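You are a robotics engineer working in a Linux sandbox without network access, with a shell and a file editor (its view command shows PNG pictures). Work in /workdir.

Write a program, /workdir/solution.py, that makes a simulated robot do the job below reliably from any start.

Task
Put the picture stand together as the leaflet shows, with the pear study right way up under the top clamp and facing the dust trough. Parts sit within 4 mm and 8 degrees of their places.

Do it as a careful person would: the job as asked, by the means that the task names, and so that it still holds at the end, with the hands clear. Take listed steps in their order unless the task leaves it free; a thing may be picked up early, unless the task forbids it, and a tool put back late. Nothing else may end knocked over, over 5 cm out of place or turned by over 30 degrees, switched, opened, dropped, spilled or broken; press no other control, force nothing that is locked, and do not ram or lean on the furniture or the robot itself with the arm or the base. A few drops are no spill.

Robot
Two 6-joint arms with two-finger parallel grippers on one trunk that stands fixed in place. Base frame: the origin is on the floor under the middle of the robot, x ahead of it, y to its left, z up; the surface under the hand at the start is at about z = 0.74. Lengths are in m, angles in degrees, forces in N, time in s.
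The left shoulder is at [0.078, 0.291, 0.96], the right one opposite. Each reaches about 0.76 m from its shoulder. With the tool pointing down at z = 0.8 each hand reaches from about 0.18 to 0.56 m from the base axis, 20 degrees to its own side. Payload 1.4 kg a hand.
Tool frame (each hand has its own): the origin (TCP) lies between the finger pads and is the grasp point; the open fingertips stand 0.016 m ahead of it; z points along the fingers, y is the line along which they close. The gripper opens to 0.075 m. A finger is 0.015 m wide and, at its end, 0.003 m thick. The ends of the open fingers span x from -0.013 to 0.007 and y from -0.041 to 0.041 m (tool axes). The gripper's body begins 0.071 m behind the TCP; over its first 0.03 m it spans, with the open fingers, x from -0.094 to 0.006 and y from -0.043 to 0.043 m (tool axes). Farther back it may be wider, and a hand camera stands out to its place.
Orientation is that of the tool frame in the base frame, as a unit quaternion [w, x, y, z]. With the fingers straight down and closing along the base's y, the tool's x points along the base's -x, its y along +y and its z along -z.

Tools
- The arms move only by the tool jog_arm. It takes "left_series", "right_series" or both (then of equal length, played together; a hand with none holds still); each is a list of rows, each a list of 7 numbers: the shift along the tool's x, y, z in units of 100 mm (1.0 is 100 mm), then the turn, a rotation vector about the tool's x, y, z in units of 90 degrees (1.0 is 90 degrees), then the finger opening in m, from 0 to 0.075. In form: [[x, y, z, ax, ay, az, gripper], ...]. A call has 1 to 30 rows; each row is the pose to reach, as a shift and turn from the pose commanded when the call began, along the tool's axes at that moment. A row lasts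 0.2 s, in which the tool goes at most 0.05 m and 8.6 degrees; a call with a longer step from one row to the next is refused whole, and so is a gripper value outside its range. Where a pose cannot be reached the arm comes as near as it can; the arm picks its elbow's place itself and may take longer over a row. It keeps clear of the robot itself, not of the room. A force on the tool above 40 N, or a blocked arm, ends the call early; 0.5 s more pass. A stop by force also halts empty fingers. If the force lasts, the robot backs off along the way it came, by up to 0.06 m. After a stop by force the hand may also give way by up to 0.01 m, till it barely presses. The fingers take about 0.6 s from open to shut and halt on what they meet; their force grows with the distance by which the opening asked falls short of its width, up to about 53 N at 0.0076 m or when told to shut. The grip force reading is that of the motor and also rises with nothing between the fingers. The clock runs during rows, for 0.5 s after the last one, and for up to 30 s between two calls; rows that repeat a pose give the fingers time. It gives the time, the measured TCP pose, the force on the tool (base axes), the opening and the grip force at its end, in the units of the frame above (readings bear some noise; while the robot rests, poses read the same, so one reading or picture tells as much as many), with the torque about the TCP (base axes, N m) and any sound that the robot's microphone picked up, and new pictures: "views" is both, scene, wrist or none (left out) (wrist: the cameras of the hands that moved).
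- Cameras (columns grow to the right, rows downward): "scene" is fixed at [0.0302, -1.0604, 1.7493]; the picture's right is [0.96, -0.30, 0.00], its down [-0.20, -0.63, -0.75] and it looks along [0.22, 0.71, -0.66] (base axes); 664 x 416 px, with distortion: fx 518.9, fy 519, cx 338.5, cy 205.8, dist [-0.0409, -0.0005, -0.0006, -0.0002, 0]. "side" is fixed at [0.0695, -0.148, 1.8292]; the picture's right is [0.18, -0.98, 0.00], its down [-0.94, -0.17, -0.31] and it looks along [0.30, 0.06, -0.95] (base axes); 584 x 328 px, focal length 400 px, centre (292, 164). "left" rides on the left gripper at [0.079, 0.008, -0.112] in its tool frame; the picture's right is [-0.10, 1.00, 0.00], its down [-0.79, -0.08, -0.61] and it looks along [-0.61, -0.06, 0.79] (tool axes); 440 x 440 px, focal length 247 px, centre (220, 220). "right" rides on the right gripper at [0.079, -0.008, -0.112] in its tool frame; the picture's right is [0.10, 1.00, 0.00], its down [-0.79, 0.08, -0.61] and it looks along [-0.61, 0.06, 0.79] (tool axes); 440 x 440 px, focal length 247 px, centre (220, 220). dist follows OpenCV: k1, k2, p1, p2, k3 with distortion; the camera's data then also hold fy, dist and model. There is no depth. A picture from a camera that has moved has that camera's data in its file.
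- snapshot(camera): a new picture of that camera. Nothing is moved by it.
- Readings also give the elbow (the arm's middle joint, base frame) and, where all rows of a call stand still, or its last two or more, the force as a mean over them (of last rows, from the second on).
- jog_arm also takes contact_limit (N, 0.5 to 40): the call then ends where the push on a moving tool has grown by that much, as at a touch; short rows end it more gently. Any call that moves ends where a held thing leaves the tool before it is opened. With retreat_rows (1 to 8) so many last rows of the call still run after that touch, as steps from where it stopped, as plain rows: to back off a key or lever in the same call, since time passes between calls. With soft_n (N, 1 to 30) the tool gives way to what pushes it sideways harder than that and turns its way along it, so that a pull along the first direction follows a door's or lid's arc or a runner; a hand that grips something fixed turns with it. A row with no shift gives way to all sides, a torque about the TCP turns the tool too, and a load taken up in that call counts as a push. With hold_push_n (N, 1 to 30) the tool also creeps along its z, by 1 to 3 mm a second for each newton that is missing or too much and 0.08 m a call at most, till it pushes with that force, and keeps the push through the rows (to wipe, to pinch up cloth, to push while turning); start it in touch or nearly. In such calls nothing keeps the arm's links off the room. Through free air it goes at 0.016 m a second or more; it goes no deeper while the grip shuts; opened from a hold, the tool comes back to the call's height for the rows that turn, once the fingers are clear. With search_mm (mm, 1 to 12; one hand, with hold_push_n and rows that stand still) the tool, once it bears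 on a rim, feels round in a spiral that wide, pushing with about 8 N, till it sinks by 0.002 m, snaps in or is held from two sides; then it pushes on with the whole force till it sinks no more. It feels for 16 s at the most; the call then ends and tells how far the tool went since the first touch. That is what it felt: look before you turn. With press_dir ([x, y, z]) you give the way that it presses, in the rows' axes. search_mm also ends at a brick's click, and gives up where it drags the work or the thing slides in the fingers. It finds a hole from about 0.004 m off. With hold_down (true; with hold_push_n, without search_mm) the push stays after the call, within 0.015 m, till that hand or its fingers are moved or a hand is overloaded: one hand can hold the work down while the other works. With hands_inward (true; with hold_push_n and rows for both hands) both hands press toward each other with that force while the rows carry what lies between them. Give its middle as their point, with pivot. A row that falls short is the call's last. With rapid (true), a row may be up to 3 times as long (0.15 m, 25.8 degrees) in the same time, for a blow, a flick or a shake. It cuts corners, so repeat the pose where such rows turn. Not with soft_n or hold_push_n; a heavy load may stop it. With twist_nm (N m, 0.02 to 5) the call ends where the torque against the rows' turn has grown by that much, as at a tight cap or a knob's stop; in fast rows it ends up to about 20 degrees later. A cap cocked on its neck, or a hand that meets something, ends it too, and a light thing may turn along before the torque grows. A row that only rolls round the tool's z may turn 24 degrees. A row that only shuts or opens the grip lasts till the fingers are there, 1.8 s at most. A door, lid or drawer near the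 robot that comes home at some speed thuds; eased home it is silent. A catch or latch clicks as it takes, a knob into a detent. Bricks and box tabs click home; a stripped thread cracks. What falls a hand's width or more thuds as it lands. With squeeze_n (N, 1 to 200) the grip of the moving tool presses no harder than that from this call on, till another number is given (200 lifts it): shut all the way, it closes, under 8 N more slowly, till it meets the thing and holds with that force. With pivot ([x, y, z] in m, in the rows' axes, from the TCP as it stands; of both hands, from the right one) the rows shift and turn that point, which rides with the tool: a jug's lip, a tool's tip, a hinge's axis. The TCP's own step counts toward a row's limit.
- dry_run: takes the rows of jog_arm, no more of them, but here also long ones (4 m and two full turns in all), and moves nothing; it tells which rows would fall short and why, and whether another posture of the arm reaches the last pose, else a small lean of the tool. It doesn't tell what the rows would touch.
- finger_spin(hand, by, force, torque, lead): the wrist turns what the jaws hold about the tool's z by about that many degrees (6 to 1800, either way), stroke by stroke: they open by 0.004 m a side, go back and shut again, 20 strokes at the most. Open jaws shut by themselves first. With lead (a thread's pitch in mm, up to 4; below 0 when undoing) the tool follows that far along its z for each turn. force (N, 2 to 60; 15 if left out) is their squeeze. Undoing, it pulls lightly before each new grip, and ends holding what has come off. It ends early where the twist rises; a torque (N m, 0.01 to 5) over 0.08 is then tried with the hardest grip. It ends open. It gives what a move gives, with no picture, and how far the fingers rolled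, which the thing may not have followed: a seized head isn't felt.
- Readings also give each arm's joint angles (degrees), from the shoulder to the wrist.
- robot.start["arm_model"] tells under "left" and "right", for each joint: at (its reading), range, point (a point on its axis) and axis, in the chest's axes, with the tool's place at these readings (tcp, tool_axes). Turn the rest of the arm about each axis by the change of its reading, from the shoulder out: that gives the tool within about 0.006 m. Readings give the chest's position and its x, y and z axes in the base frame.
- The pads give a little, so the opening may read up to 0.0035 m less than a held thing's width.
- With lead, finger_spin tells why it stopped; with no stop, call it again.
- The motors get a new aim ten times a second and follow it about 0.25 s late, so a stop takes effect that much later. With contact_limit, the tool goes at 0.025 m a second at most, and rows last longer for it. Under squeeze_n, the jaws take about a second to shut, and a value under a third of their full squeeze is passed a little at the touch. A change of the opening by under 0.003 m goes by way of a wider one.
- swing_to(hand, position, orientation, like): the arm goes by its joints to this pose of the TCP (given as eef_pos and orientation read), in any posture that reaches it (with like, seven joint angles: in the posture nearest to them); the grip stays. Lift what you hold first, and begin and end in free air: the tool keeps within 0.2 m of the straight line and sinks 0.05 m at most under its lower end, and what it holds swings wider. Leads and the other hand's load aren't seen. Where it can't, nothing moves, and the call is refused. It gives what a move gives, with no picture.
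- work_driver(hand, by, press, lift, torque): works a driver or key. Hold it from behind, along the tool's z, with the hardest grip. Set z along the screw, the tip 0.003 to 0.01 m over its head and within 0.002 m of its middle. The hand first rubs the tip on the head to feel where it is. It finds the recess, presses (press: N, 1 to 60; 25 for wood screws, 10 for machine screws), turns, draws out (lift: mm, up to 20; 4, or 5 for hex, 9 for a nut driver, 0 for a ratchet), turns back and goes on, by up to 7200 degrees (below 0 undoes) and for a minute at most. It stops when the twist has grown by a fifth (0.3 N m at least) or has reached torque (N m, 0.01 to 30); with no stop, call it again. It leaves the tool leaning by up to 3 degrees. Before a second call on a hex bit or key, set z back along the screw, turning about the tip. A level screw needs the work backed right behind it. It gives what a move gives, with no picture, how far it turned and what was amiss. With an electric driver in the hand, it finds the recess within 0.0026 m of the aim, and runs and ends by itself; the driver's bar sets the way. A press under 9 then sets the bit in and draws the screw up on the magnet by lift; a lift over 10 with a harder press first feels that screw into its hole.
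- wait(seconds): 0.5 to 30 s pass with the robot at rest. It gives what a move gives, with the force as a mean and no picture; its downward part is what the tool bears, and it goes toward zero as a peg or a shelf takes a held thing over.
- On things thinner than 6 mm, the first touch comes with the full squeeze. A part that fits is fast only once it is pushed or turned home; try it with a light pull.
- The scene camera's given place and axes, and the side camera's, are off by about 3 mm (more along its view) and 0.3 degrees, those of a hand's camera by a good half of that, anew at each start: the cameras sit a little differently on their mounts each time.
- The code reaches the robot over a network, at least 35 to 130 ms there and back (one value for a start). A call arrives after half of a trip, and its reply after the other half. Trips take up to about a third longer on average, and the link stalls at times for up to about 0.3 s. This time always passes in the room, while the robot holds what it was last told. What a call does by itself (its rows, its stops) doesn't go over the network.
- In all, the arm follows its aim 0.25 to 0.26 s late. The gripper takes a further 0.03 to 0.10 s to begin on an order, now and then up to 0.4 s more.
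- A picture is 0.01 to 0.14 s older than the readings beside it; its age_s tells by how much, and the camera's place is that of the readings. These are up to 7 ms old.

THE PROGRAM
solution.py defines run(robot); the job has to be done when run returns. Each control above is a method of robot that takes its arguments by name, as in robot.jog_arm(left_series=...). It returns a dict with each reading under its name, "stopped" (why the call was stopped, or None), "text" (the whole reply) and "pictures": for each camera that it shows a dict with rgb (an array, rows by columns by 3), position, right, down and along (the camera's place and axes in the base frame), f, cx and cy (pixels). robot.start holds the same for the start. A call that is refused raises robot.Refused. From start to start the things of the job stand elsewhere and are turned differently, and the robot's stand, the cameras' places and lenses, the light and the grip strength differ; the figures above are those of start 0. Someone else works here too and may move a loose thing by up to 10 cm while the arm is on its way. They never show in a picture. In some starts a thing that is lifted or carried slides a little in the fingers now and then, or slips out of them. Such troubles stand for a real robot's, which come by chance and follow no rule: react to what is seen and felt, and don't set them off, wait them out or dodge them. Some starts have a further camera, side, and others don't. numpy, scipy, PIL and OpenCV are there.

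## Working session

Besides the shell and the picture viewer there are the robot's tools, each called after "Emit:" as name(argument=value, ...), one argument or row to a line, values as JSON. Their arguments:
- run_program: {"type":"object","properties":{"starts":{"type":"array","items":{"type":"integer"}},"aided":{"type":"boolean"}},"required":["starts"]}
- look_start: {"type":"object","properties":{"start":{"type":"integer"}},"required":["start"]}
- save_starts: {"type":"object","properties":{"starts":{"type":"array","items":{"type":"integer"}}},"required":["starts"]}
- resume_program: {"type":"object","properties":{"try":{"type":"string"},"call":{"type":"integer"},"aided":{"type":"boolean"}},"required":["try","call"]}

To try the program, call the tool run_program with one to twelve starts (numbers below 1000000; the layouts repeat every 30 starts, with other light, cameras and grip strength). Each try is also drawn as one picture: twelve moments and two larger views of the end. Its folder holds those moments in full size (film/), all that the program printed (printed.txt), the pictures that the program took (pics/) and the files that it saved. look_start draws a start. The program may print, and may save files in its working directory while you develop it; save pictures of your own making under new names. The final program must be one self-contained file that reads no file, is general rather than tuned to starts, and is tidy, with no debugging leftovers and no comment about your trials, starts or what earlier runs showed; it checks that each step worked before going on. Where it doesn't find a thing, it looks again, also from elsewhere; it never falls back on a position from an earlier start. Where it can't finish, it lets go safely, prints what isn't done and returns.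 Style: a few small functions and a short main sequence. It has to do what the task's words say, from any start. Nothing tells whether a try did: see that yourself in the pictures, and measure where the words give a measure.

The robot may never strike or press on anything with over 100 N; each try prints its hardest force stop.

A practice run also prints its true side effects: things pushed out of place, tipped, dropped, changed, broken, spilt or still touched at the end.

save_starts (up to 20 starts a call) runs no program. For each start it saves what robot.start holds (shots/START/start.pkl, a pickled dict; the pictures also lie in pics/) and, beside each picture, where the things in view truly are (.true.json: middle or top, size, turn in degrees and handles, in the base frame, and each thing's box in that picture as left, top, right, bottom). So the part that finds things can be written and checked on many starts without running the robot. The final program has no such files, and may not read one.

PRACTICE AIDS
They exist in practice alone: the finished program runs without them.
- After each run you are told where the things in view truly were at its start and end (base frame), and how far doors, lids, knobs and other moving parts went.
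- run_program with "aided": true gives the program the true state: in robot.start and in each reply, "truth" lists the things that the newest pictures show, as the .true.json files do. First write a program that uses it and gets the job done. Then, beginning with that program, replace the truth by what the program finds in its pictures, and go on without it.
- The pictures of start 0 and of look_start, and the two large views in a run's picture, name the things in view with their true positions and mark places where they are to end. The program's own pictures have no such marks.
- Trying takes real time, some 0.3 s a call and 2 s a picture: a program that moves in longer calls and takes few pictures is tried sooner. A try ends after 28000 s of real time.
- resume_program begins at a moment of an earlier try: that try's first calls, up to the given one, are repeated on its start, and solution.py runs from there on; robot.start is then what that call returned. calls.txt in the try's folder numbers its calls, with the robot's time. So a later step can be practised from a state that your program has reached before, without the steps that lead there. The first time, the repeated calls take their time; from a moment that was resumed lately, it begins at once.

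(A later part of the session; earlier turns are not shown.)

View /workdir/pics/m1.png

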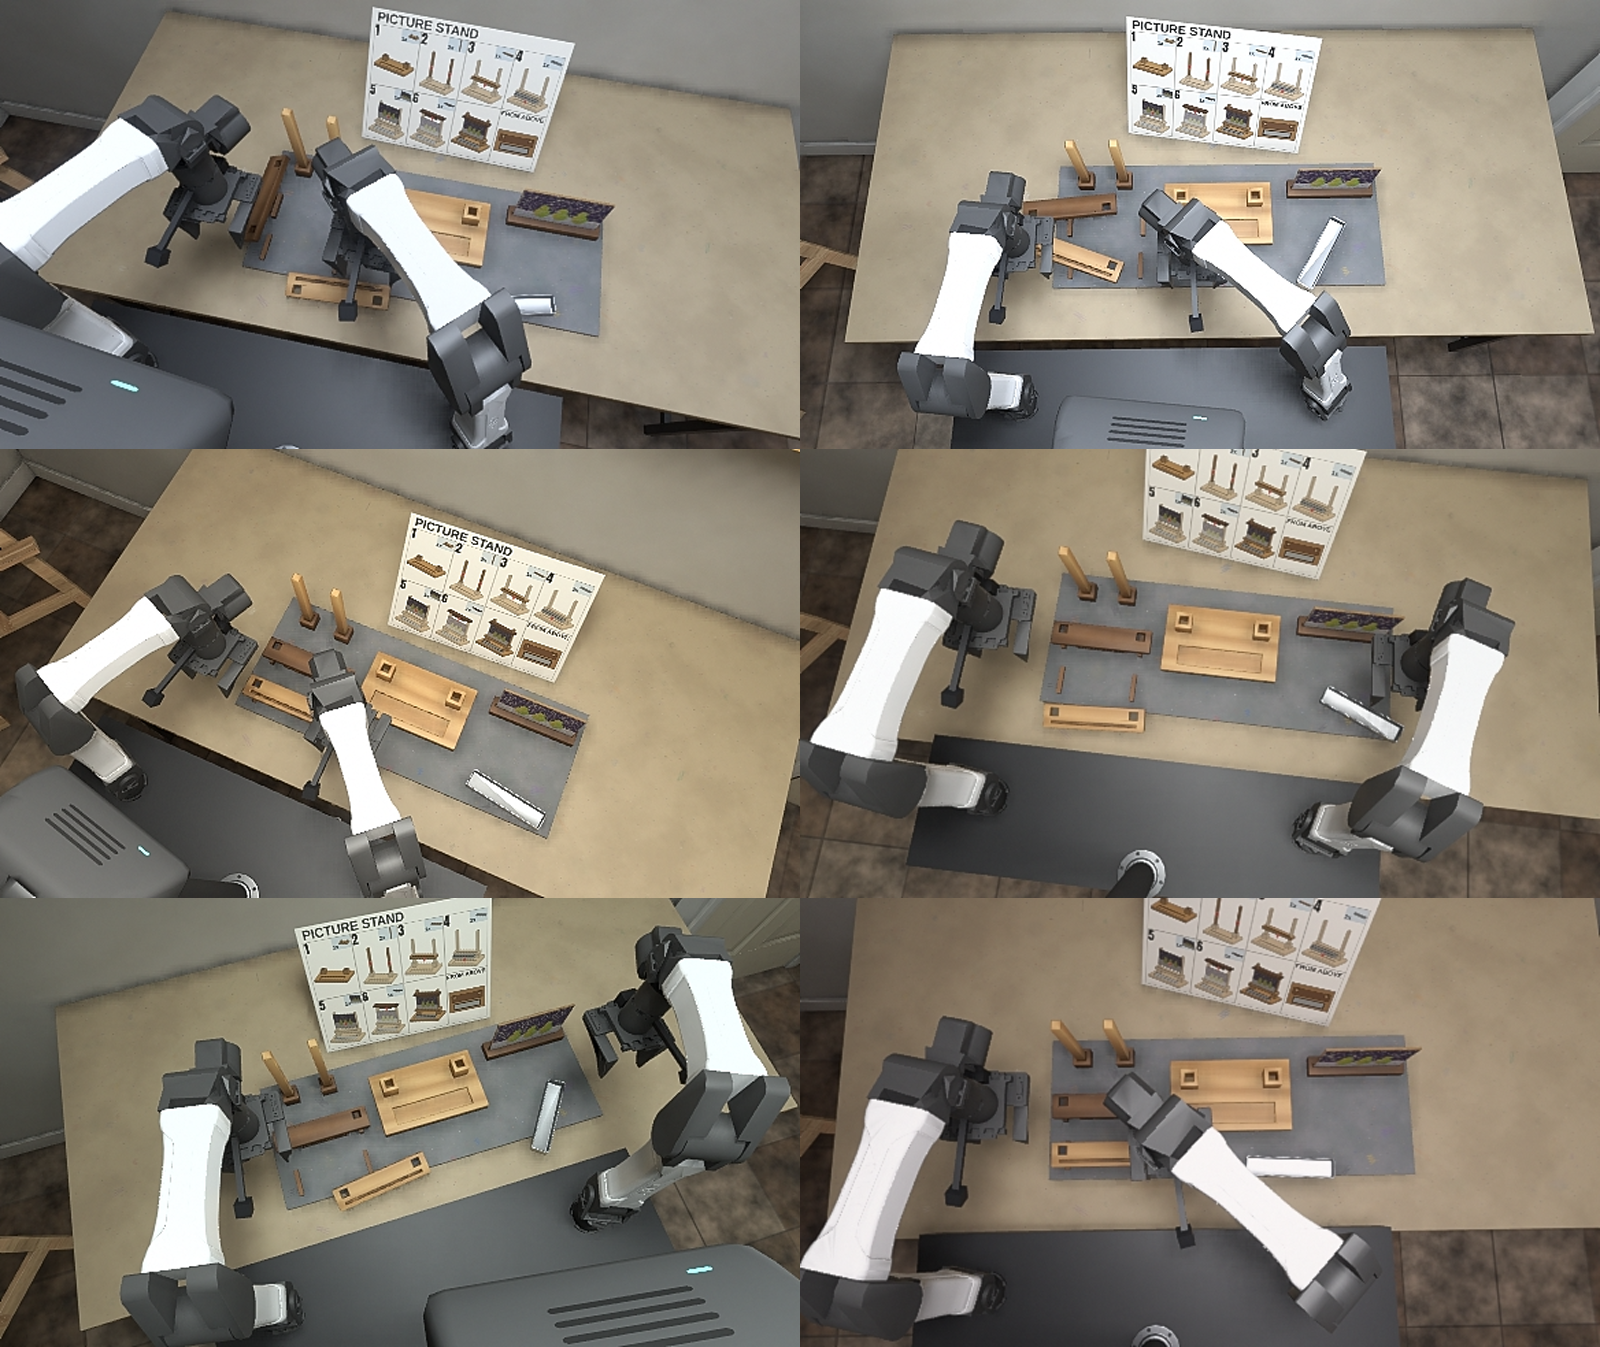

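```bash
mkdir -p /workdir/dev && cd /workdir && python3 -c "
import pickle,numpy as np
np.set_printoptions(precision=4,suppress=True,linewidth=200)
for s in (0,2,8,10,21):
  st=pickle.load(open(f'shots/{s}/start.pkl','rb'))
  for h in ('left','right'):
    m=st['arm_model'][h];P=np.array(m['point']);A=np.array(m['axis']);R=np.array(m['tool_axes']);t=np.array(m['tcp'])
    W=P[5]+A[5]*((P[6]-P[5])@A[5])
    rad=P[1]-P[0];rad[2]=0;r0=np.linalg.norm(rad);
    rad=np.cross(A[1],[0,0,1])
    ang=lambda v:np.degrees(np.arctan2(v@rad,v[2]))
    print(s,h,m['at'],P[0],round(r0,4),[round(float(np.linalg.norm(v)),4) for v in (P[3]-P[1],P[4]-P[3],W-P[4])],R.T@(t-W),R@(t-W),np.array([np.degrees(np.arctan2(rad[1],rad[0])),ang(P[3]-P[1])-m['at'][1],ang(P[4]-P[3])-m['at'][1]-m['at'][3],ang(W-P[4])%360-m['at'][1]-m['at'][3]-m['at'][4]]), np.array(st[h+'_eef_pos'])-t-st['chest position'])
"

```

```text
0 left [26.36, 7.54, 0.0, 91.26, 81.21, 90.38, 25.81] [ 0.06    0.3    -0.0409] 0.02 [0.264, 0.2523, 0.074] [0.043  0.     0.1665] [0.044  0.     0.1663] [-26.3601  -0.0055 -13.7574   0.0196] [ 0.0002 -0.0002  0.0001]
0 right [44.02, 16.89, 0.0, 79.85, 83.31, 89.35, 43.28] [ 0.06   -0.3    -0.0409] 0.02 [0.264, 0.2523, 0.074] [0.0468 0.0001 0.1655] [0.044  0.     0.1663] [ 44.0114  -0.0076 -13.7517   0.0377] [ 0.0002 -0.0004  0.0002]
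2 left [-33.04, 4.91, 0.0, 95.09, 80.2, 90.67, -32.47] [ 0.06    0.3    -0.0409] 0.02 [0.264, 0.2523, 0.074] [ 0.047  -0.      0.1655] [ 0.044  -0.0001  0.1663] [ 33.0433  -0.0091 -13.7725  -0.0124] [0.0001 0.0002 0.    ]
2 right [41.6, 11.62, 0.0, 86.36, 81.87, 90.62, 40.92] [ 0.06   -0.3    -0.0409] 0.02 [0.264, 0.2523, 0.074] [0.041  0.     0.1671] [0.044  0.0001 0.1663] [ 41.5988   0.0045 -13.7591  -0.0151] [0.0001 0.0001 0.0001]
8 left [8.18, 3.78, 0.0, 88.94, 87.15, 90.43, 7.85] [ 0.06    0.3    -0.0409] 0.02 [0.264, 0.2523, 0.074] [0.0429 0.     0.1666] [0.0439 0.     0.1663] [ -8.1812  -0.0079 -13.7572   0.0686] [ 0.      0.     -0.0001]
8 right [-20.48, 6.65, 0.0, 93.36, 80.81, 90.29, -19.78] [ 0.06   -0.3    -0.0409] 0.02 [0.264, 0.2522, 0.0739] [ 0.0491 -0.      0.1649] [0.044  0.     0.1664] [-20.4809   0.0131 -13.7608  -0.0426] [-0.0001  0.0001  0.    ]
10 left [40.38, 9.79, 0.0, 88.62, 81.58, 90.41, 40.09] [ 0.06    0.3    -0.0409] 0.02 [0.264, 0.2522, 0.074] [ 0.0425 -0.0001  0.1667] [ 0.0441 -0.0001  0.1663] [-40.3844   0.0014 -13.7561  -0.0006] [-0.0001  0.0001  0.0002]
10 right [-40.58, 5.41, 0.0, 93.87, 80.68, 90.17, -40.1] [ 0.06   -0.3    -0.0409] 0.02 [0.264, 0.2523, 0.0739] [0.0445 0.     0.1662] [0.044  0.     0.1663] [-40.5795   0.001  -13.7591   0.0085] [ 0.     -0.0002  0.0001]
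21 left [-24.56, 6.12, 0.0, 93.26, 81.39, 90.51, -24.02] [ 0.06    0.3    -0.0409] 0.02 [0.264, 0.2522, 0.0741] [0.0493 0.     0.1648] [0.044  0.     0.1663] [ 24.5634   0.0002 -13.7685  -0.0245] [0.0003 0.     0.0001]
21 right [-42.38, 5.13, 0.0, 94.46, 80.25, 90.5, -41.78] [ 0.06   -0.3    -0.0409] 0.02 [0.264, 0.2522, 0.074] [ 0.0452 -0.      0.1659] [0.044  0.     0.1663] [-42.382   -0.0066 -13.7742  -0.0759] [0.0003 0.     0.0001]
```

```bash
cd /workdir && cat > dev/kin.py <<'EOF'
import numpy as np, cv2, pickle, time
from scipy.spatial.transform import Rotation as Rot

SIGN = {"left": -1.0, "right": 1.0}
UPPER, FORE, FORE_BEND, WRIST, SHOULDER_OUT = 0.264, 0.2523, np.radians(13.76), 0.074, 0.02
TOOL_OFFSET = np.array([0.044, 0.0, 0.1663])
BASE = {"left": np.array([0.06, 0.3, 0.96]), "right": np.array([0.06, -0.3, 0.96])}
LIM = np.array([[-148, 173], [-88, 118], [2, 175], [-88, 88], [2, 178], [-118, 118]], float)

def rot(axis, deg):
    return Rot.from_euler(axis, deg, degrees=True).as_matrix()

def pose(R=None, p=(0, 0, 0)):
    T = np.eye(4)
    if R is not None: T[:3, :3] = R
    T[:3, 3] = p
    return T

def inv(T):
    return pose(T[:3, :3].T, -T[:3, :3].T @ T[:3, 3])

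def fk(hand, q):
    s = SIGN[hand]; a = np.radians(q)
    angs = np.array([a[1], a[1] + a[2] - FORE_BEND, a[1] + a[2] + a[3]]); L = np.array([UPPER, FORE, WRIST])
    Rz = rot("z", s * q[0])
    W = BASE[hand] + Rz @ [SHOULDER_OUT + L @ np.sin(angs), 0, L @ np.cos(angs)]
    R = Rz @ rot("y", q[1] + q[2] + q[3]) @ rot("x", s * (q[4] - 90)) @ rot("z", s * q[5])
    return pose(R, W + R @ TOOL_OFFSET)

def ik(hand, T):
    """joint angles, margin (deg; negative where out of reach)"""
    s = SIGN[hand]; R = T[..., :3, :3]
    W = T[..., :3, 3] - R @ TOOL_OFFSET - BASE[hand]
    yaw = np.arctan2(W[..., 1], W[..., 0]); c, n = np.cos(yaw)[..., None], np.sin(yaw)[..., None]
    out, side, up = c * R[..., 0, :] + n * R[..., 1, :], c * R[..., 1, :] - n * R[..., 0, :], R[..., 2, :]
    pitch = np.arctan2(out[..., 2], up[..., 2]) % (2 * np.pi)
    b = -np.arcsin(np.clip(side[..., 2], -1, 1)); roll = np.arctan2(side[..., 0], side[..., 1])
    r = np.hypot(W[..., 0], W[..., 1]) - SHOULDER_OUT - WRIST * np.sin(pitch); h = W[..., 2] - WRIST * np.cos(pitch)
    cosb = (r * r + h * h - UPPER ** 2 - FORE ** 2) / (2 * UPPER * FORE)
    bend = np.arccos(np.clip(cosb, -1, 1))
    q1 = np.arctan2(r, h) - np.arctan2(FORE * np.sin(bend), UPPER + FORE * np.cos(bend)); q2 = bend + FORE_BEND
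    q = np.degrees(np.stack([s * yaw, q1, q2, pitch - q1 - q2, s * b + np.pi / 2, s * roll], -1))
    margin = np.minimum(q - LIM[:, 0], LIM[:, 1] - q).min(-1)
    return q, np.minimum(margin, 1000 * (UPPER + FORE - np.hypot(r, h)))

def read(r, hand):
    return pose(Rot.from_quat(r[hand + "_orientation"], scalar_first=True).as_matrix(), r[hand + "_eef_pos"])

def quat(T):
    return Rot.from_matrix(T[:3, :3]).as_quat(scalar_first=True).tolist()

DOWN = np.diag([-1.0, 1, -1])
EOF
python3 -c "
exec(open('dev/kin.py').read())
np.set_printoptions(precision=4,suppress=True,linewidth=200)
for s in (0,8):
  st=pickle.load(open(f'shots/{s}/start.pkl','rb'))
  for h in SIGN:
    q=np.delete(st['arm_model'][h]['at'],2);T=fk(h,q);print(np.abs(T-read(st,h)).max(),ik(h,T),q)
    p=st['pictures'][h];C=pose(np.c_[p['right'],p['down'],p['along']],p['position']);print(inv(T)@C,p['f'],p['rgb'].shape,p.keys())
q=np.array([20,40,60,30,60,70.]);print(ik('left',fk('left',q)),ik('right',fk('right',q)))
for s in range(30):
  st=pickle.load(open(f'shots/{s}/start.pkl','rb'))
  o=[]
  for h in SIGN:
    T=fk(h,np.delete(st['arm_model'][h]['at'],2));p=st['pictures'][h];C=inv(T)@pose(np.c_[p['right'],p['down'],p['along']],p['position'])
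    o+=[C[:3,3],C[:3,2],p['f'],p['rgb'].shape[:2],p.get('dist')]
  print(s,*o,st['pictures']['scene']['rgb'].shape,st['pictures']['scene']['f'],st['pictures']['scene'].get('model'))
"

```

```text
0.001603543677222154 (array([26.36,  7.54, 91.26, 81.21, 90.38, 25.81]), np.float64(6.790000000000035)) [26.36  7.54 91.26 81.21 90.38 25.81]
[[-0.0976 -0.7865 -0.6098  0.0794]
 [ 0.9952 -0.077  -0.0599  0.008 ]
 [ 0.0002 -0.6127  0.7902 -0.1115]
 [ 0.      0.      0.      1.    ]] 246.7 (440, 440, 3) dict_keys(['position', 'right', 'down', 'along', 'f', 'cx', 'cy', 'age_s', 'rgb'])
0.0016129563861938942 (array([44.02, 16.89, 79.85, 83.31, 89.35, 43.28]), np.float64(4.689999999999998)) [44.02 16.89 79.85 83.31 89.35 43.28]
[[ 0.0972 -0.7867 -0.6098  0.0775]
 [ 0.9953  0.077   0.0592 -0.0078]
 [ 0.0004 -0.6127  0.7904 -0.113 ]
 [ 0.      0.      0.      1.    ]] 246.7 (440, 440, 3) dict_keys(['position', 'right', 'down', 'along', 'f', 'cx', 'cy', 'age_s', 'rgb'])
0.0011178009615734584 (array([ 8.18,  3.78, 88.94, 87.15, 90.43,  7.85]), np.float64(0.8499999999999943)) [ 8.18  3.78 88.94 87.15 90.43  7.85]
[[-0.098  -0.787  -0.6091  0.0791]
 [ 0.9952 -0.0766 -0.0608  0.0073]
 [ 0.0012 -0.6121  0.7907 -0.1117]
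 [ 0.      0.      0.      1.    ]] 246.7 (440, 440, 3) dict_keys(['position', 'right', 'down', 'along', 'f', 'cx', 'cy', 'age_s', 'rgb'])
0.00082101332131705 (array([-20.48,   6.65,  93.36,  80.81,  90.29, -19.78]), np.float64(7.190000000000069)) [-20.48   6.65  93.36  80.81  90.29 -19.78]
[[ 0.0972 -0.7871 -0.6092  0.0798]
 [ 0.9952  0.0777  0.0584 -0.0067]
 [ 0.0013 -0.612   0.7908 -0.1126]
 [ 0.      0.      0.      1.    ]] 246.7 (440, 440, 3) dict_keys(['position', 'right', 'down', 'along', 'f', 'cx', 'cy', 'age_s', 'rgb'])
(array([20., 40., 60., 30., 60., 70.]), np.float64(41.44467403945401)) (array([20., 40., 60., 30., 60., 70.]), np.float64(41.44467403945401))
0 [ 0.0794  0.008  -0.1115] [-0.6098 -0.0599  0.7902] 246.7 (440, 440) None [ 0.0775 -0.0078 -0.113 ] [-0.6098  0.0592  0.7904] 246.7 (440, 440) None (416, 664, 3) 518.9 radial
1 [ 0.0789  0.0081 -0.1118] [-0.6104 -0.0592  0.7899] 246.7 (440, 440) None [ 0.0789 -0.0091 -0.1126] [-0.6105  0.0599  0.7897] 246.7 (440, 440) None (416, 664, 3) 422.0 radial
2 [ 0.0789  0.0083 -0.1118] [-0.611  -0.0601  0.7894] 246.7 (440, 440) None [ 0.079  -0.009  -0.1128] [-0.6111  0.0594  0.7894] 246.7 (440, 440) None (416, 664, 3) 458.9 radial
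3 [ 0.0797  0.0075 -0.1115] [-0.6099 -0.0593  0.7903] 246.7 (440, 440) None [ 0.0783 -0.0062 -0.1129] [-0.6095  0.0598  0.7905] 246.7 (440, 440) None (416, 664, 3) 438.8 radial
4 [ 0.0795  0.0075 -0.1116] [-0.6097 -0.0586  0.7905] 246.7 (440, 440) None [ 0.0786 -0.0063 -0.1129] [-0.6097  0.0607  0.7903] 246.7 (440, 440) None (416, 664, 3) 509.6 radial
5 [ 0.0793  0.0083 -0.1117] [-0.6099 -0.0582  0.7903] 246.7 (440, 440) None [ 0.0778 -0.0086 -0.1128] [-0.6096  0.0612  0.7904] 246.7 (440, 440) None (416, 664, 3) 428.0 radial
6 [ 0.079   0.0084 -0.1118] [-0.6094 -0.0589  0.7907] 246.7 (440, 440) None [ 0.0783 -0.0087 -0.113 ] [-0.6093  0.0602  0.7907] 246.7 (440, 440) None (416, 664, 3) 429.2 radial
7 [ 0.0788  0.0075 -0.1116] [-0.6087 -0.06    0.7912] 246.7 (440, 440) None [ 0.0801 -0.0079 -0.1129] [-0.6087  0.0596  0.7912] 246.7 (440, 440) None (416, 664, 3) 377.0 radial
8 [ 0.0791  0.0073 -0.1117] [-0.6091 -0.0608  0.7907] 246.7 (440, 440) None [ 0.0798 -0.0067 -0.1126] [-0.6092  0.0584  0.7908] 246.7 (440, 440) None (416, 664, 3) 520.5 radial
9 [ 0.0788  0.0082 -0.112 ] [-0.6082 -0.0592  0.7916] 246.7 (440, 440) None [ 0.0788 -0.0088 -0.1128] [-0.6084  0.0599  0.7914] 246.7 (440, 440) None (416, 664, 3) 375.5 radial
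10 [ 0.0795  0.0073 -0.1116] [-0.6086 -0.0593  0.7912] 246.7 (440, 440) None [ 0.0786 -0.0063 -0.1128] [-0.6086  0.0602  0.7912] 246.7 (440, 440) None (416, 664, 3) 365.1 radial
11 [ 0.0788  0.0074 -0.1118] [-0.6098 -0.0604  0.7902] 246.7 (440, 440) None [ 0.0798 -0.007  -0.1128] [-0.6098  0.059   0.7904] 246.7 (440, 440) None (416, 664, 3) 415.6 radial
12 [ 0.0795  0.0075 -0.1116] [-0.6097 -0.0589  0.7906] 246.7 (440, 440) None [ 0.0789 -0.0065 -0.1128] [-0.6096  0.0605  0.7904] 246.7 (440, 440) None (416, 664, 3) 540.7 radial
13 [ 0.0787  0.0082 -0.1114] [-0.6099 -0.0613  0.79  ] 246.7 (440, 440) None [ 0.0787 -0.0094 -0.1129] [-0.6101  0.0579  0.7903] 246.7 (440, 440) None (416, 664, 3) 382.8 radial
14 [ 0.0796  0.008  -0.1115] [-0.6088 -0.0583  0.7912] 246.7 (440, 440) None [ 0.0777 -0.0075 -0.1129] [-0.6087  0.0612  0.7911] 246.7 (440, 440) None (416, 664, 3) 531.3 radial
15 [ 0.0786  0.0082 -0.1117] [-0.6082 -0.0583  0.7916] 246.7 (440, 440) None [ 0.0792 -0.0089 -0.1128] [-0.6082  0.0608  0.7914] 246.7 (440, 440) None (416, 664, 3) 540.7 radial
16 [ 0.079   0.0073 -0.1117] [-0.6088 -0.0588  0.7912] 246.7 (440, 440) None [ 0.0791 -0.0065 -0.1128] [-0.6087  0.0604  0.7911] 246.7 (440, 440) None (416, 664, 3) 381.0 radial
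17 [ 0.0786  0.0084 -0.1116] [-0.6106 -0.059   0.7898] 246.7 (440, 440) None [ 0.0785 -0.0092 -0.113 ] [-0.6105  0.0606  0.7896] 246.7 (440, 440) None (416, 664, 3) 540.7 radial
18 [ 0.0789  0.0083 -0.1119] [-0.6091 -0.0584  0.7909] 246.7 (440, 440) None [ 0.0788 -0.0088 -0.1127] [-0.6089  0.0608  0.7909] 246.7 (440, 440) None (416, 664, 3) 434.0 radial
19 [ 0.0794  0.0078 -0.1118] [-0.6096 -0.0588  0.7905] 246.7 (440, 440) None [ 0.0777 -0.0079 -0.1128] [-0.6094  0.0601  0.7906] 246.7 (440, 440) None (416, 664, 3) 364.9 radial
20 [ 0.0794  0.0084 -0.1115] [-0.6091 -0.0586  0.791 ] 246.7 (440, 440) None [ 0.0775 -0.008  -0.1128] [-0.609   0.0602  0.7909] 246.7 (440, 440) None (416, 664, 3) 416.2 radial
21 [ 0.0791  0.0083 -0.1115] [-0.609  -0.06    0.7909] 246.7 (440, 440) None [ 0.078  -0.0089 -0.1127] [-0.6091  0.0594  0.7909] 246.7 (440, 440) None (416, 664, 3) 540.7 radial
22 [ 0.0796  0.0077 -0.1118] [-0.6103 -0.0608  0.7898] 246.7 (440, 440) None [ 0.0787 -0.0065 -0.1129] [-0.6105  0.0585  0.7898] 246.7 (440, 440) None (416, 664, 3) 535.6 radial
23 [ 0.0787  0.0079 -0.1117] [-0.6097 -0.0605  0.7903] 246.7 (440, 440) None [ 0.0795 -0.0085 -0.1127] [-0.6098  0.0587  0.7904] 246.7 (440, 440) None (416, 664, 3) 540.7 radial
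24 [ 0.0786  0.0083 -0.1114] [-0.6103 -0.0586  0.7899] 246.7 (440, 440) None [ 0.0792 -0.009  -0.1126] [-0.6101  0.0606  0.7901] 246.7 (440, 440) None (416, 664, 3) 392.0 radial
25 [ 0.0786  0.0078 -0.1117] [-0.6092 -0.0594  0.7907] 246.7 (440, 440) None [ 0.08   -0.0088 -0.1128] [-0.6096  0.06    0.7905] 246.7 (440, 440) None (416, 664, 3) 505.3 radial
26 [ 0.0792  0.0075 -0.1118] [-0.6093 -0.0583  0.7907] 246.7 (440, 440) None [ 0.0787 -0.0066 -0.1129] [-0.6091  0.0609  0.7907] 246.7 (440, 440) None (416, 664, 3) 540.7 radial
27 [ 0.0797  0.0078 -0.1117] [-0.609  -0.0601  0.7909] 246.7 (440, 440) None [ 0.0777 -0.0075 -0.1128] [-0.6093  0.059   0.7907] 246.7 (440, 440) None (416, 664, 3) 374.9 radial
28 [ 0.0785  0.008  -0.1118] [-0.6087 -0.0598  0.7912] 246.7 (440, 440) None [ 0.0795 -0.0087 -0.1126] [-0.6082  0.0598  0.7915] 246.7 (440, 440) None (416, 664, 3) 540.7 radial
29 [ 0.079   0.0087 -0.1113] [-0.6095 -0.0594  0.7906] 246.7 (440, 440) None [ 0.0782 -0.0092 -0.1128] [-0.6095  0.06    0.7905] 246.7 (440, 440) None (416, 664, 3) 351.2 radial
```

```bash
cd /workdir && python3 -c "
import cv2,numpy as np
o=[]
for h in ('left','right'):
  ims=np.array([cv2.imread(f'shots/{s}/pics/000_{h}.png') for s in range(30)]).astype(float)
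  m=ims.mean(0)
  o.append(cv2.resize((255*(m/255)**0.6).astype('uint8'),None,fx=1.8,fy=1.8,interpolation=cv2.INTER_CUBIC))
cv2.imwrite('pics/m1.png',np.hstack(o))
"
cat dev/kin.py > solution.py; cat >> solution.py <<'EOF'

LOG=[]
def snap(robot,cam,tag):
    r=robot.snapshot(camera=cam); LOG.append((tag,cam,r)); return r
def go(robot,hand,T):
    print('want',hand,T[:3,3],ik(hand,T))
    try:
        r=robot.swing_to(hand=hand,position=T[:3,3].tolist(),orientation=quat(T))
    except robot.Refused as e:
        print('refused',e); return
    E=inv(T)@read(r,hand)
    print(r['clock'],r['stopped'],'err',np.round(1000*(read(r,hand)[:3,3]-T[:3,3]),1),Rot.from_matrix(E[:3,:3]).as_rotvec(degrees=True).round(2),r[hand+'_joint angles'],r[hand+'_ft_force'])
    return r
def run(robot):
    np.set_printoptions(precision=3,suppress=True,linewidth=200)
    print([a for a in dir(robot) if not a.startswith('_')])
    r=go(robot,'left',pose(DOWN,[0.25,0.45,1.0])); print(r['text'])
    go(robot,'right',pose(DOWN,[0.25,-0.55,1.0]))
    r=snap(robot,'scene','clear'); print(r.keys(), r['text']); snap(robot,'side','clear')
    for tag,R,p in [('leaf',rot('y',-25)@DOWN,[0.50,-0.2,0.97]),('leaf2',rot('y',-25)@DOWN,[0.58,-0.12,0.97]),('leaf3',rot('y',-25)@DOWN,[0.58,-0.28,0.97]),
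                    ('foot',DOWN,[0.40,-0.15,0.86]),('foot2',rot('y',20)@DOWN,[0.40,-0.15,0.85]),('foot3',rot('z',90)@DOWN,[0.45,-0.2,0.84]),
                    ('pear',DOWN,[0.36,-0.41,0.86]),('trough',rot('z',36)@DOWN,[0.3,-0.46,0.82]),('trough2',rot('z',-54)@DOWN,[0.3,-0.45,0.82]),('away',DOWN,[0.25,-0.55,1.0])]:
        if go(robot,'right',pose(R,p)): snap(robot,'right',tag)
    for tag,R,p in [('ledge',DOWN,[0.24,0.18,0.83]),('clamp',DOWN,[0.37,0.11,0.84]),('clamp2',rot('z',-90)@DOWN,[0.39,0.17,0.84]),('ledge2',rot('z',-90)@DOWN,[0.26,0.22,0.83])]:
        if go(robot,'left',pose(R,p)): snap(robot,'left',tag)
    print(robot.dry_run(left_series=[[0,0,-1,0,0,0,0.075],[0,0,-5,0,0,0,0.075]]))
    for g in (0.06,0.05,0.04,0.03,0.018,0.005,0):
        r=robot.jog_arm(left_series=[[0,0,0,0,0,0,g]],views='wrist'); LOG.append(('g%.3f'%g,'left',r)); print(r['clock'],r['left_gripper_width'],r['left_grasp_force'],r['left_eef_pos'])
    print(r['text'])
    pickle.dump(LOG,open('log.pkl','wb'))
EOF
```

```text
(no output)
```

View /workdir/pics/m1.png

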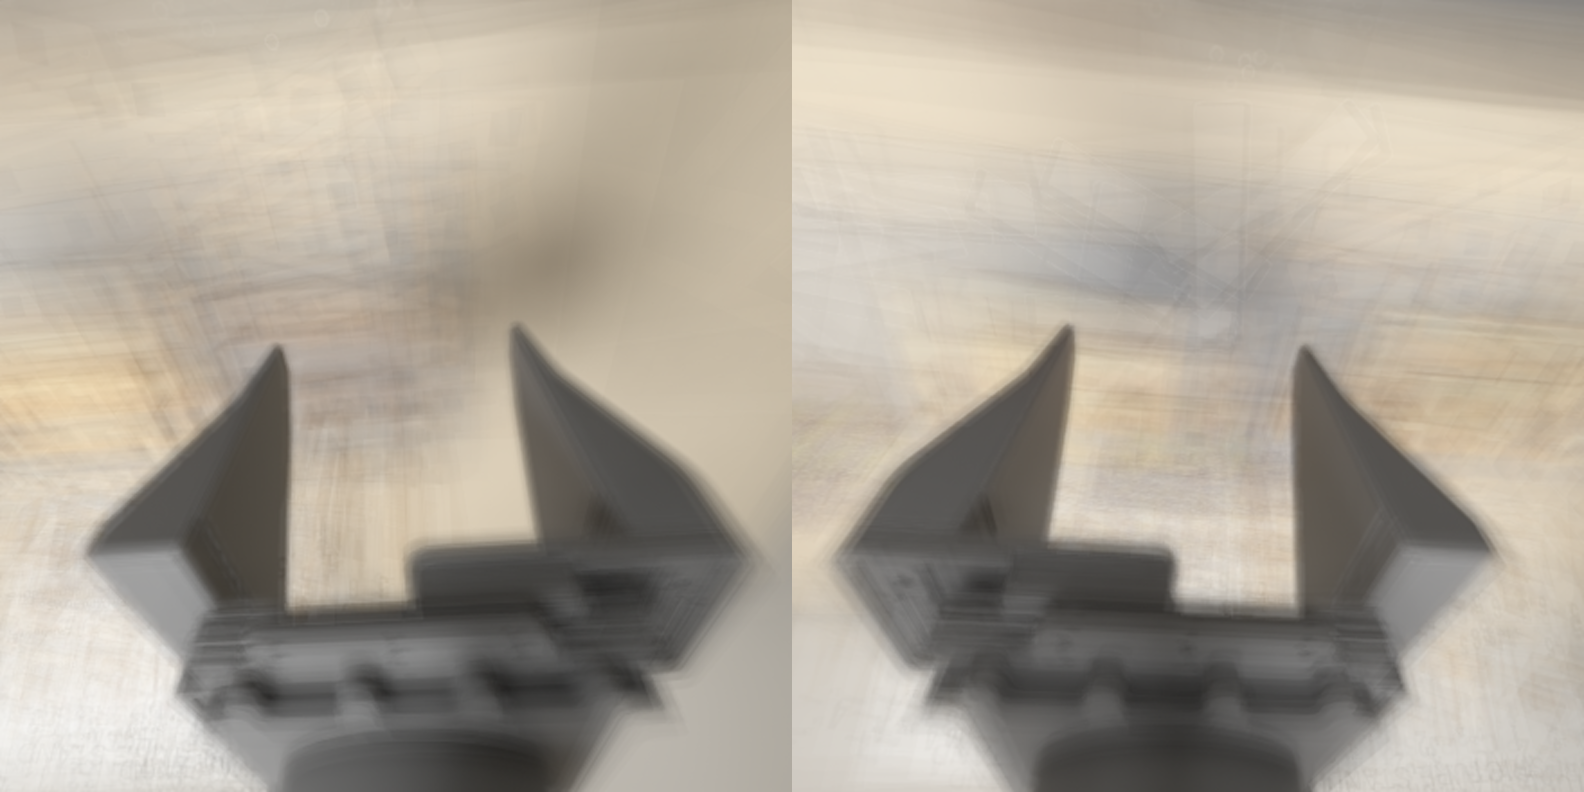

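Emit:
run_program(
  starts=[0],
  aided=true,
)

```text
start 0: the program ran to its end; ended at 28 s after 39 calls; force stops 1, the hardest at 40 N; side effects: none; picture: runs/003_start0/film.png
truly, at the start (base frame, m): square upright middle [0.518, 0.16, 0.864], turned -90.0 degrees; square upright middle [0.518, 0.07, 0.864], turned -90.0 degrees; grooved ledge middle [0.256, 0.179, 0.758], turned -89.0 degrees; small pear study middle [0.493, -0.415, 0.819], turned -90.0 degrees; top clamp middle [0.413, 0.11, 0.768], turned -90.0 degrees; dust trough middle [0.306, -0.456, 0.761], turned -54.0 degrees; stand foot middle [0.433, -0.15, 0.779], turned -90.0 degrees; picture stand work board middle [0.413, -0.15, 0.76], turned -90.0 degrees
truly, at the end (base frame, m): square upright middle [0.518, 0.16, 0.864], turned -90.0 degrees; square upright middle [0.518, 0.07, 0.864], turned -90.0 degrees; grooved ledge middle [0.256, 0.179, 0.758], turned -89.0 degrees; small pear study middle [0.493, -0.416, 0.819], turned -90.0 degrees; top clamp middle [0.413, 0.11, 0.768], turned -90.0 degrees; dust trough middle [0.306, -0.456, 0.761], turned -54.0 degrees; stand foot middle [0.433, -0.15, 0.779], turned -90.0 degrees; picture stand work board middle [0.413, -0.15, 0.76], turned -90.0 degrees
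 4 at its end (1 is at the shoulder); short by 0.297 m and 0.0 degrees; no clear posture reaches the last pose from here)', 'truth': [{'name': 'square upright', 'centre': [0.518, 0.16, 0.864], 'size': [0.018, 0.018, 0.22], 'yaw': -90.0, 'tilt': 0, 'foot_top_z': [0.754, 0.974]}, {'name': 'square upright', 'centre': [0.518, 0.07, 0.864], 'size': [0.018, 0.018, 0.22], 'yaw': -90.0, 'tilt': 0, 'foot_top_z': [0.754, 0.974]}, {'name': 'grooved ledge', 'centre': [0.256, 0.179, 0.758], 'size': [0.216, 0.05, 0.02], 'yaw': -89.0, 'tilt': 18, 'foot_top_z': [0.74, 0.776]}, {'name': 'small pear study', 'centre': [0.493, -0.416, 0.819], 'size': [0.18, 0.005, 0.13], 'yaw': -90.0, 'tilt': 0, 'foot_top_z': [0.754, 0.884]}, {'name': 'top clamp', 'centre': [0.413, 0.11, 0.768], 'size': [0.216, 0.05, 0.028], 'yaw': -90.0, 'tilt': 0, 'foot_top_z': [0.754, 0.782]}, {'name': 'dust trough', 'centre': [0.306, -0.456, 0.761], 'size': [0.18, 0.04, 0.022], 'yaw': -54.0, 'tilt': 0, 'foot_top_z': [0.75, 0.772]}, {'name': 'stand foot', 'centre': [0.433, -0.15, 0.779], 'size': [0.25, 0.15, 0.058], 'yaw': -90.0, 'tilt': 0, 'foot_top_z': [0.75, 0.808]}, {'name': 'picture stand work board', 'centre': [0.413, -0.15, 0.76], 'size': [0.76, 0.3, 0.04], 'yaw': -90.0, 'tilt': 0, 'foot_top_z': [0.74, 0.78]}], 'pictures': {}}
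21.8 0.0602 0.2 [0.2597, 0.2203, 0.8287]
22.7 0.0502 0.1 [0.26, 0.2202, 0.829]
23.7 0.0401 0.0 [0.2599, 0.2201, 0.8288]
24.7 0.03 0.1 [0.2597, 0.2203, 0.8288]
25.7 0.018 0.0 [0.2597, 0.2204, 0.8287]
26.7 0.0057 0.2 [0.2597, 0.2205, 0.8287]
27.6 0.0 40.8 [0.2597, 0.2205, 0.8288]
clock: 27.6
left_eef_pos: [0.2597, 0.2205, 0.8288]
left_orientation: [-0.005, 0.708, 0.706, -0.004]
left_ft_force: [0.9, -0.8, -1.0]
left_mean force: [0.82, -0.46, -0.77]
left_wrist_torque: [-0.01, -0.02, 0.0]
left_gripper_width: 0.0
left_grasp_force: 40.8
left_joint angles: [31.5, 3.9, 0.0, 137.7, 39.0, 89.7, -58.6]
left_elbow: [0.0867, 0.279, 1.2222]
right_eef_pos: [0.2493, -0.5515, 1.0002]
right_orientation: [-0.001, 0.005, 1.0, -0.004]
right_ft_force: [0.3, 0.4, -0.7]
right_mean force: [-0.72, 0.62, -0.85]
right_wrist_torque: [-0.03, -0.01, -0.04]
right_gripper_width: 0.075
right_grasp_force: 0.0
right_joint angles: [-47.0, 15.7, 0.0, 82.1, 81.9, 90.4, -46.4]
right_elbow: [0.1238, -0.367, 1.2129]
left joints allow a turn about the tool's z of: [60.0, -190.0]
chest position: [-0.0001, 0.0002, 0.9599]
chest axes: [[1.0, 0.0, 0.0], [0.0, 1.0, 0.0], [0.0, 0.0, 1.0]]
stops so far: 1, the hardest at 40 N
```

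```bash
cd /workdir/runs/003_start0; ls . pics film; cut -c1-330 printed.txt | grep -v '^left_\|^right_\|^chest' | head -48; head -8 calls.txt | cut -c1-200
```

```text
.:
calls.txt
film
film.png
log.pkl
pics
printed.txt
solution.py

film:
00_0s.png
01_3s.png
02_3s.png
03_9s.png
04_9s.png
05_14s.png
06_14s.png
07_19s.png
08_19s.png
09_25s.png
10_25s.png
11_28s.png

pics:
000_left.json
000_left.png
000_right.json
000_right.png
000_scene.json
000_scene.png
000_side.json
000_side.png
003_scene.json
003_scene.png
004_side.json
004_side.png
006_right.json
006_right.png
009_right.json
009_right.png
011_right.json
011_right.png
014_right.json
014_right.png
016_right.json
016_right.png
018_right.json
018_right.png
020_right.json
020_right.png
023_right.json
023_right.png
025_right.json
025_right.png
027_left.json
027_left.png
029_left.json
029_left.png
032_left.json
032_left.png
034_left.json
034_left.png
036_left.json
036_left.png
037_left.json
037_left.png
038_left.json
038_left.png
039_left.json
039_left.png
041_left.json
041_left.png
042_left.json
042_left.png
043_left.json
043_left.png
['Refused', 'start']
want left [0.25 0.45 1.  ] (array([-32.661,   1.342,  98.698,  79.961,  90.   , -32.661]), np.float64(8.03931930588179))
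1.4 None err [ 2.9  2.2 -0.8] [-0.69  0.34 -2.41] [-32.6, 2.3, 0.0, 97.9, 79.7, 90.7, -30.2] [2.7, 1.4, 1.6]
clock: 1.4
want right [ 0.25 -0.55  1.  ] (array([-46.893,  15.711,  82.097,  82.192,  90.   , -46.893]), np.float64(5.807852033233729))
3.2 None err [-3.3  0.8 -0.2] [0.69 0.34 2.41] [-47.1, 15.1, 0.0, 83.0, 81.6, 90.7, -44.7] [-1.7, 2.7, -1.6]
dict_keys(['stopped', 'text', 'taken', 'truth', 'pictures']) taken
want right [ 0.5  -0.2   0.97] (array([13.72 , 26.801, 74.442, 54.386, 95.753, 12.477]), np.float64(33.61377096206068))
4.8 None err [-9.   4.4  3.5] [-1.56  0.99 -2.82] [14.2, 25.8, 0.0, 74.9, 55.6, 94.2, 10.1] [-2.6, 0.1, 0.0]
want right [ 0.58 -0.12  0.97] (array([20.186, 62.365, 13.76 , 80.238, 98.385, 18.428]), np.float64(-16.441328919103547))
refused it found no way there; nothing moved
want right [ 0.58 -0.28  0.97] (array([ 2.339, 48.044, 39.634, 67.34 , 90.988,  2.12 ]), np.float64(13.098334471898676))
6.1 None err [ 2.9 -5.9  7.6] [ 1.27 -1.82  1.48] [2.0, 46.8, 0.0, 40.6, 65.9, 92.2, 3.3] [-2.6, -0.3, -1.1]
want right [ 0.4  -0.15  0.86] (array([21.337, 35.052, 86.197, 58.752, 90.   , 21.337]), np.float64(29.248438325623404))
7.5 None err [-8.9 -3.3 -9.7] [ 1.37  2.75 -1.6 ] [21.6, 36.7, 0.0, 86.4, 60.0, 90.3, 20.0] [2.8, 1.8, -1.4]
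want right [ 0.4  -0.15  0.85] (array([18.896, 56.129, 58.123, 84.749, 83.641, 17.83 ]), np.float64(3.250722542920826))
8.7 None err [ 7.5  0.3 -0.2] [ 0.37 -2.86  0.53] [19.0, 55.2, 0.0, 58.6, 82.7, 84.9, 18.7] [-5.7, -1.3, 1.0]
want right [ 0.45 -0.2   0.84] (array([ 20.266,  37.287,  87.308,  55.404,  90.   , -69.734]), np.float64(32.59563918261621))
10.1 None err [-7.7 -0.4 -4.7] [-2.27  0.    4.46] [20.1, 38.6, 0.0, 86.2, 57.2, 89.2, -65.4] [4.3, 0.8, -1.4]
want right [ 0.36 -0.41  0.86] (array([-17.733,  24.503, 102.589,  52.908,  90.   , -17.733]), np.float64(35.09174825605341))
11.4 stopped (right hand): the force on the tool passed its limit at 40 N (the readings are from after the stop); the commanded pose is now the measured one err [ 54.7  79.8 -12.5] [ -0.59   0.   -45.03] [0.0, 30.7, 0.0, 96.2, 53.3, 89.5, -45.1] [-3.1, 3.0, -1.1]
want right [ 0.3  -0.46  0.82] (array([-25.953,  18.484, 121.778,  39.738,  90.   , -61.953]), np.float64(48.2619569709492))
12.6 None err [-7.5  3.2 -2.4] [-2.16  1.47  1.78] [-26.0, 19.8, 0.0, 121.0, 41.8, 90.2, -60.3] [2.6, -1.2, -1.2]
want right [ 0.3  -0.45  0.82] (array([-34.919,  21.727, 117.098,  41.176,  90.   ,  19.081]), np.float64(46.82444059698079))
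13.9 None err [-3.1 -2.2  1.7] [ 0.1  -0.82 -4.35] [-34.8, 20.8, 0.0, 117.8, 40.6, 90.3, 14.8] [-2.6, 1.4, 1.0]
want right [ 0.25 -0.55  1.  ] (array([-46.893,  15.711,  82.097,  82.192,  90.   , -46.893]), np.float64(5.807852033233729))
15.2 None err [ 7.4 -6.8 -1.2] [ 2.41 -1.83  4.36] [-46.9, 15.7, 0.0, 82.2, 79.1, 90.4, -42.6] [-0.4, 1.5, -0.5]
want left [0.24 0.18 0.83] (array([ 28.179,   7.074, 133.644,  39.282,  90.   ,  28.179]), np.float64(41.35578683510241))
16.7 None err [-2.2  2.8  4.7] [0.11 0.69 2.29] [28.0, 6.5, 0.0, 133.2, 40.9, 89.7, 25.7] [0.0, -0.1, 1.0]
want left [0.37 0.11 0.84] (array([28.223, 34.385, 92.125, 53.49 , 90.   , 28.223]), np.float64(34.51027911118375))
18.0 None err [ 4.3 -1.7  1.9] [ 1.26 -1.72  0.46] [28.1, 33.3, 0.0, 93.1, 51.5, 89.7, 27.7] [-4.0, 2.3, -0.2]
want left [0.39 0.17 0.84] (array([ 27.801,  28.67 , 101.276,  50.055,  90.   , -62.199]), np.float64(37.94529371366549))
19.4 None err [-5.4 -0.1 -5. ] [ 1.13  0.32 -4.21] [27.8, 29.8, 0.0, 100.9, 50.4, 89.7, -57.9] [2.2, -2.1, -0.6]
want left [0.26 0.22 0.83] (array([ 31.799,   3.24 , 137.931,  38.829,  90.   , -58.201]), np.float64(37.06888637510386))
20.6 None err [-5.7  3.6 -0.9] [2.19 1.05 0.32] [31.6, 4.2, 0.0, 137.4, 40.8, 89.7, -58.7] [2.9, 0.0, -0.8]
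{'stopped': None, 'text': 'left hand would fall short: row 2 (row 2: joint 4 at its end (1 is at the shoulder); short by 0.297 m and 0.0 degrees; no clear posture reaches the last pose from here)', 'left hand would fall short': 'row 2 (row 2: joint 4 at its end (1 is at the shoulder); short by 0.297 m and 0.0 degrees; no clear p
21.8 0.0602 0.2 [0.2597, 0.2203, 0.8287]
22.7 0.0502 0.1 [0.26, 0.2202, 0.829]
23.7 0.0401 0.0 [0.2599, 0.2201, 0.8288]
24.7 0.03 0.1 [0.2597, 0.2203, 0.8288]
25.7 0.018 0.0 [0.2597, 0.2204, 0.8287]
26.7 0.0057 0.2 [0.2597, 0.2205, 0.8287]
27.6 0.0 40.8 [0.2597, 0.2205, 0.8288]
clock: 27.6
left joints allow a turn about the tool's z of: [60.0, -190.0]
stops so far: 1, the hardest at 40 N
1 1.4 s swing_to
2 3.2 s swing_to
3 3.3 s snapshot
4 3.4 s snapshot
5 4.8 s swing_to
6 4.9 s snapshot
7 6.1 s swing_to
8 6.2 s snapshot
```

```bash
cd /workdir; cat > dev/show.py <<'EOF'
import pickle,cv2,numpy as np,sys
def sheet(ims,cols,path,scale=1.0,labels=None):
    o=[]
    for k,i in enumerate(ims):
        i=cv2.resize(np.ascontiguousarray(i[...,::-1]),None,fx=scale,fy=scale,interpolation=cv2.INTER_CUBIC if scale>=1 else cv2.INTER_AREA)
        if labels: cv2.putText(i,str(labels[k]),(4,14),0,0.5,(0,0,255),1)
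        o.append(i)
    H=max(i.shape[0] for i in o);W=max(i.shape[1] for i in o)
    o=[cv2.copyMakeBorder(i,0,H-i.shape[0],0,W-i.shape[1],0) for i in o]
    while len(o)%cols:o.append(np.zeros_like(o[0]))
    cv2.imwrite(path,np.vstack([np.hstack(o[k:k+cols]) for k in range(0,len(o),cols)]))
EOF
python3 -c "
import sys;sys.path.insert(0,'dev')
from show import *
L={t:r['pictures'][c]['rgb'] for t,c,r in pickle.load(open('runs/003_start0/log.pkl','rb'))}
sheet([L[t][::-1,::-1] for t in ('leaf','leaf3')],2,'pics/m1.png',2)
sheet([L[t][:340] for t in ('foot','foot3','trough2','ledge','clamp','clamp2')],3,'pics/m2.png',1.4)
"
```

```text
(no output)
```

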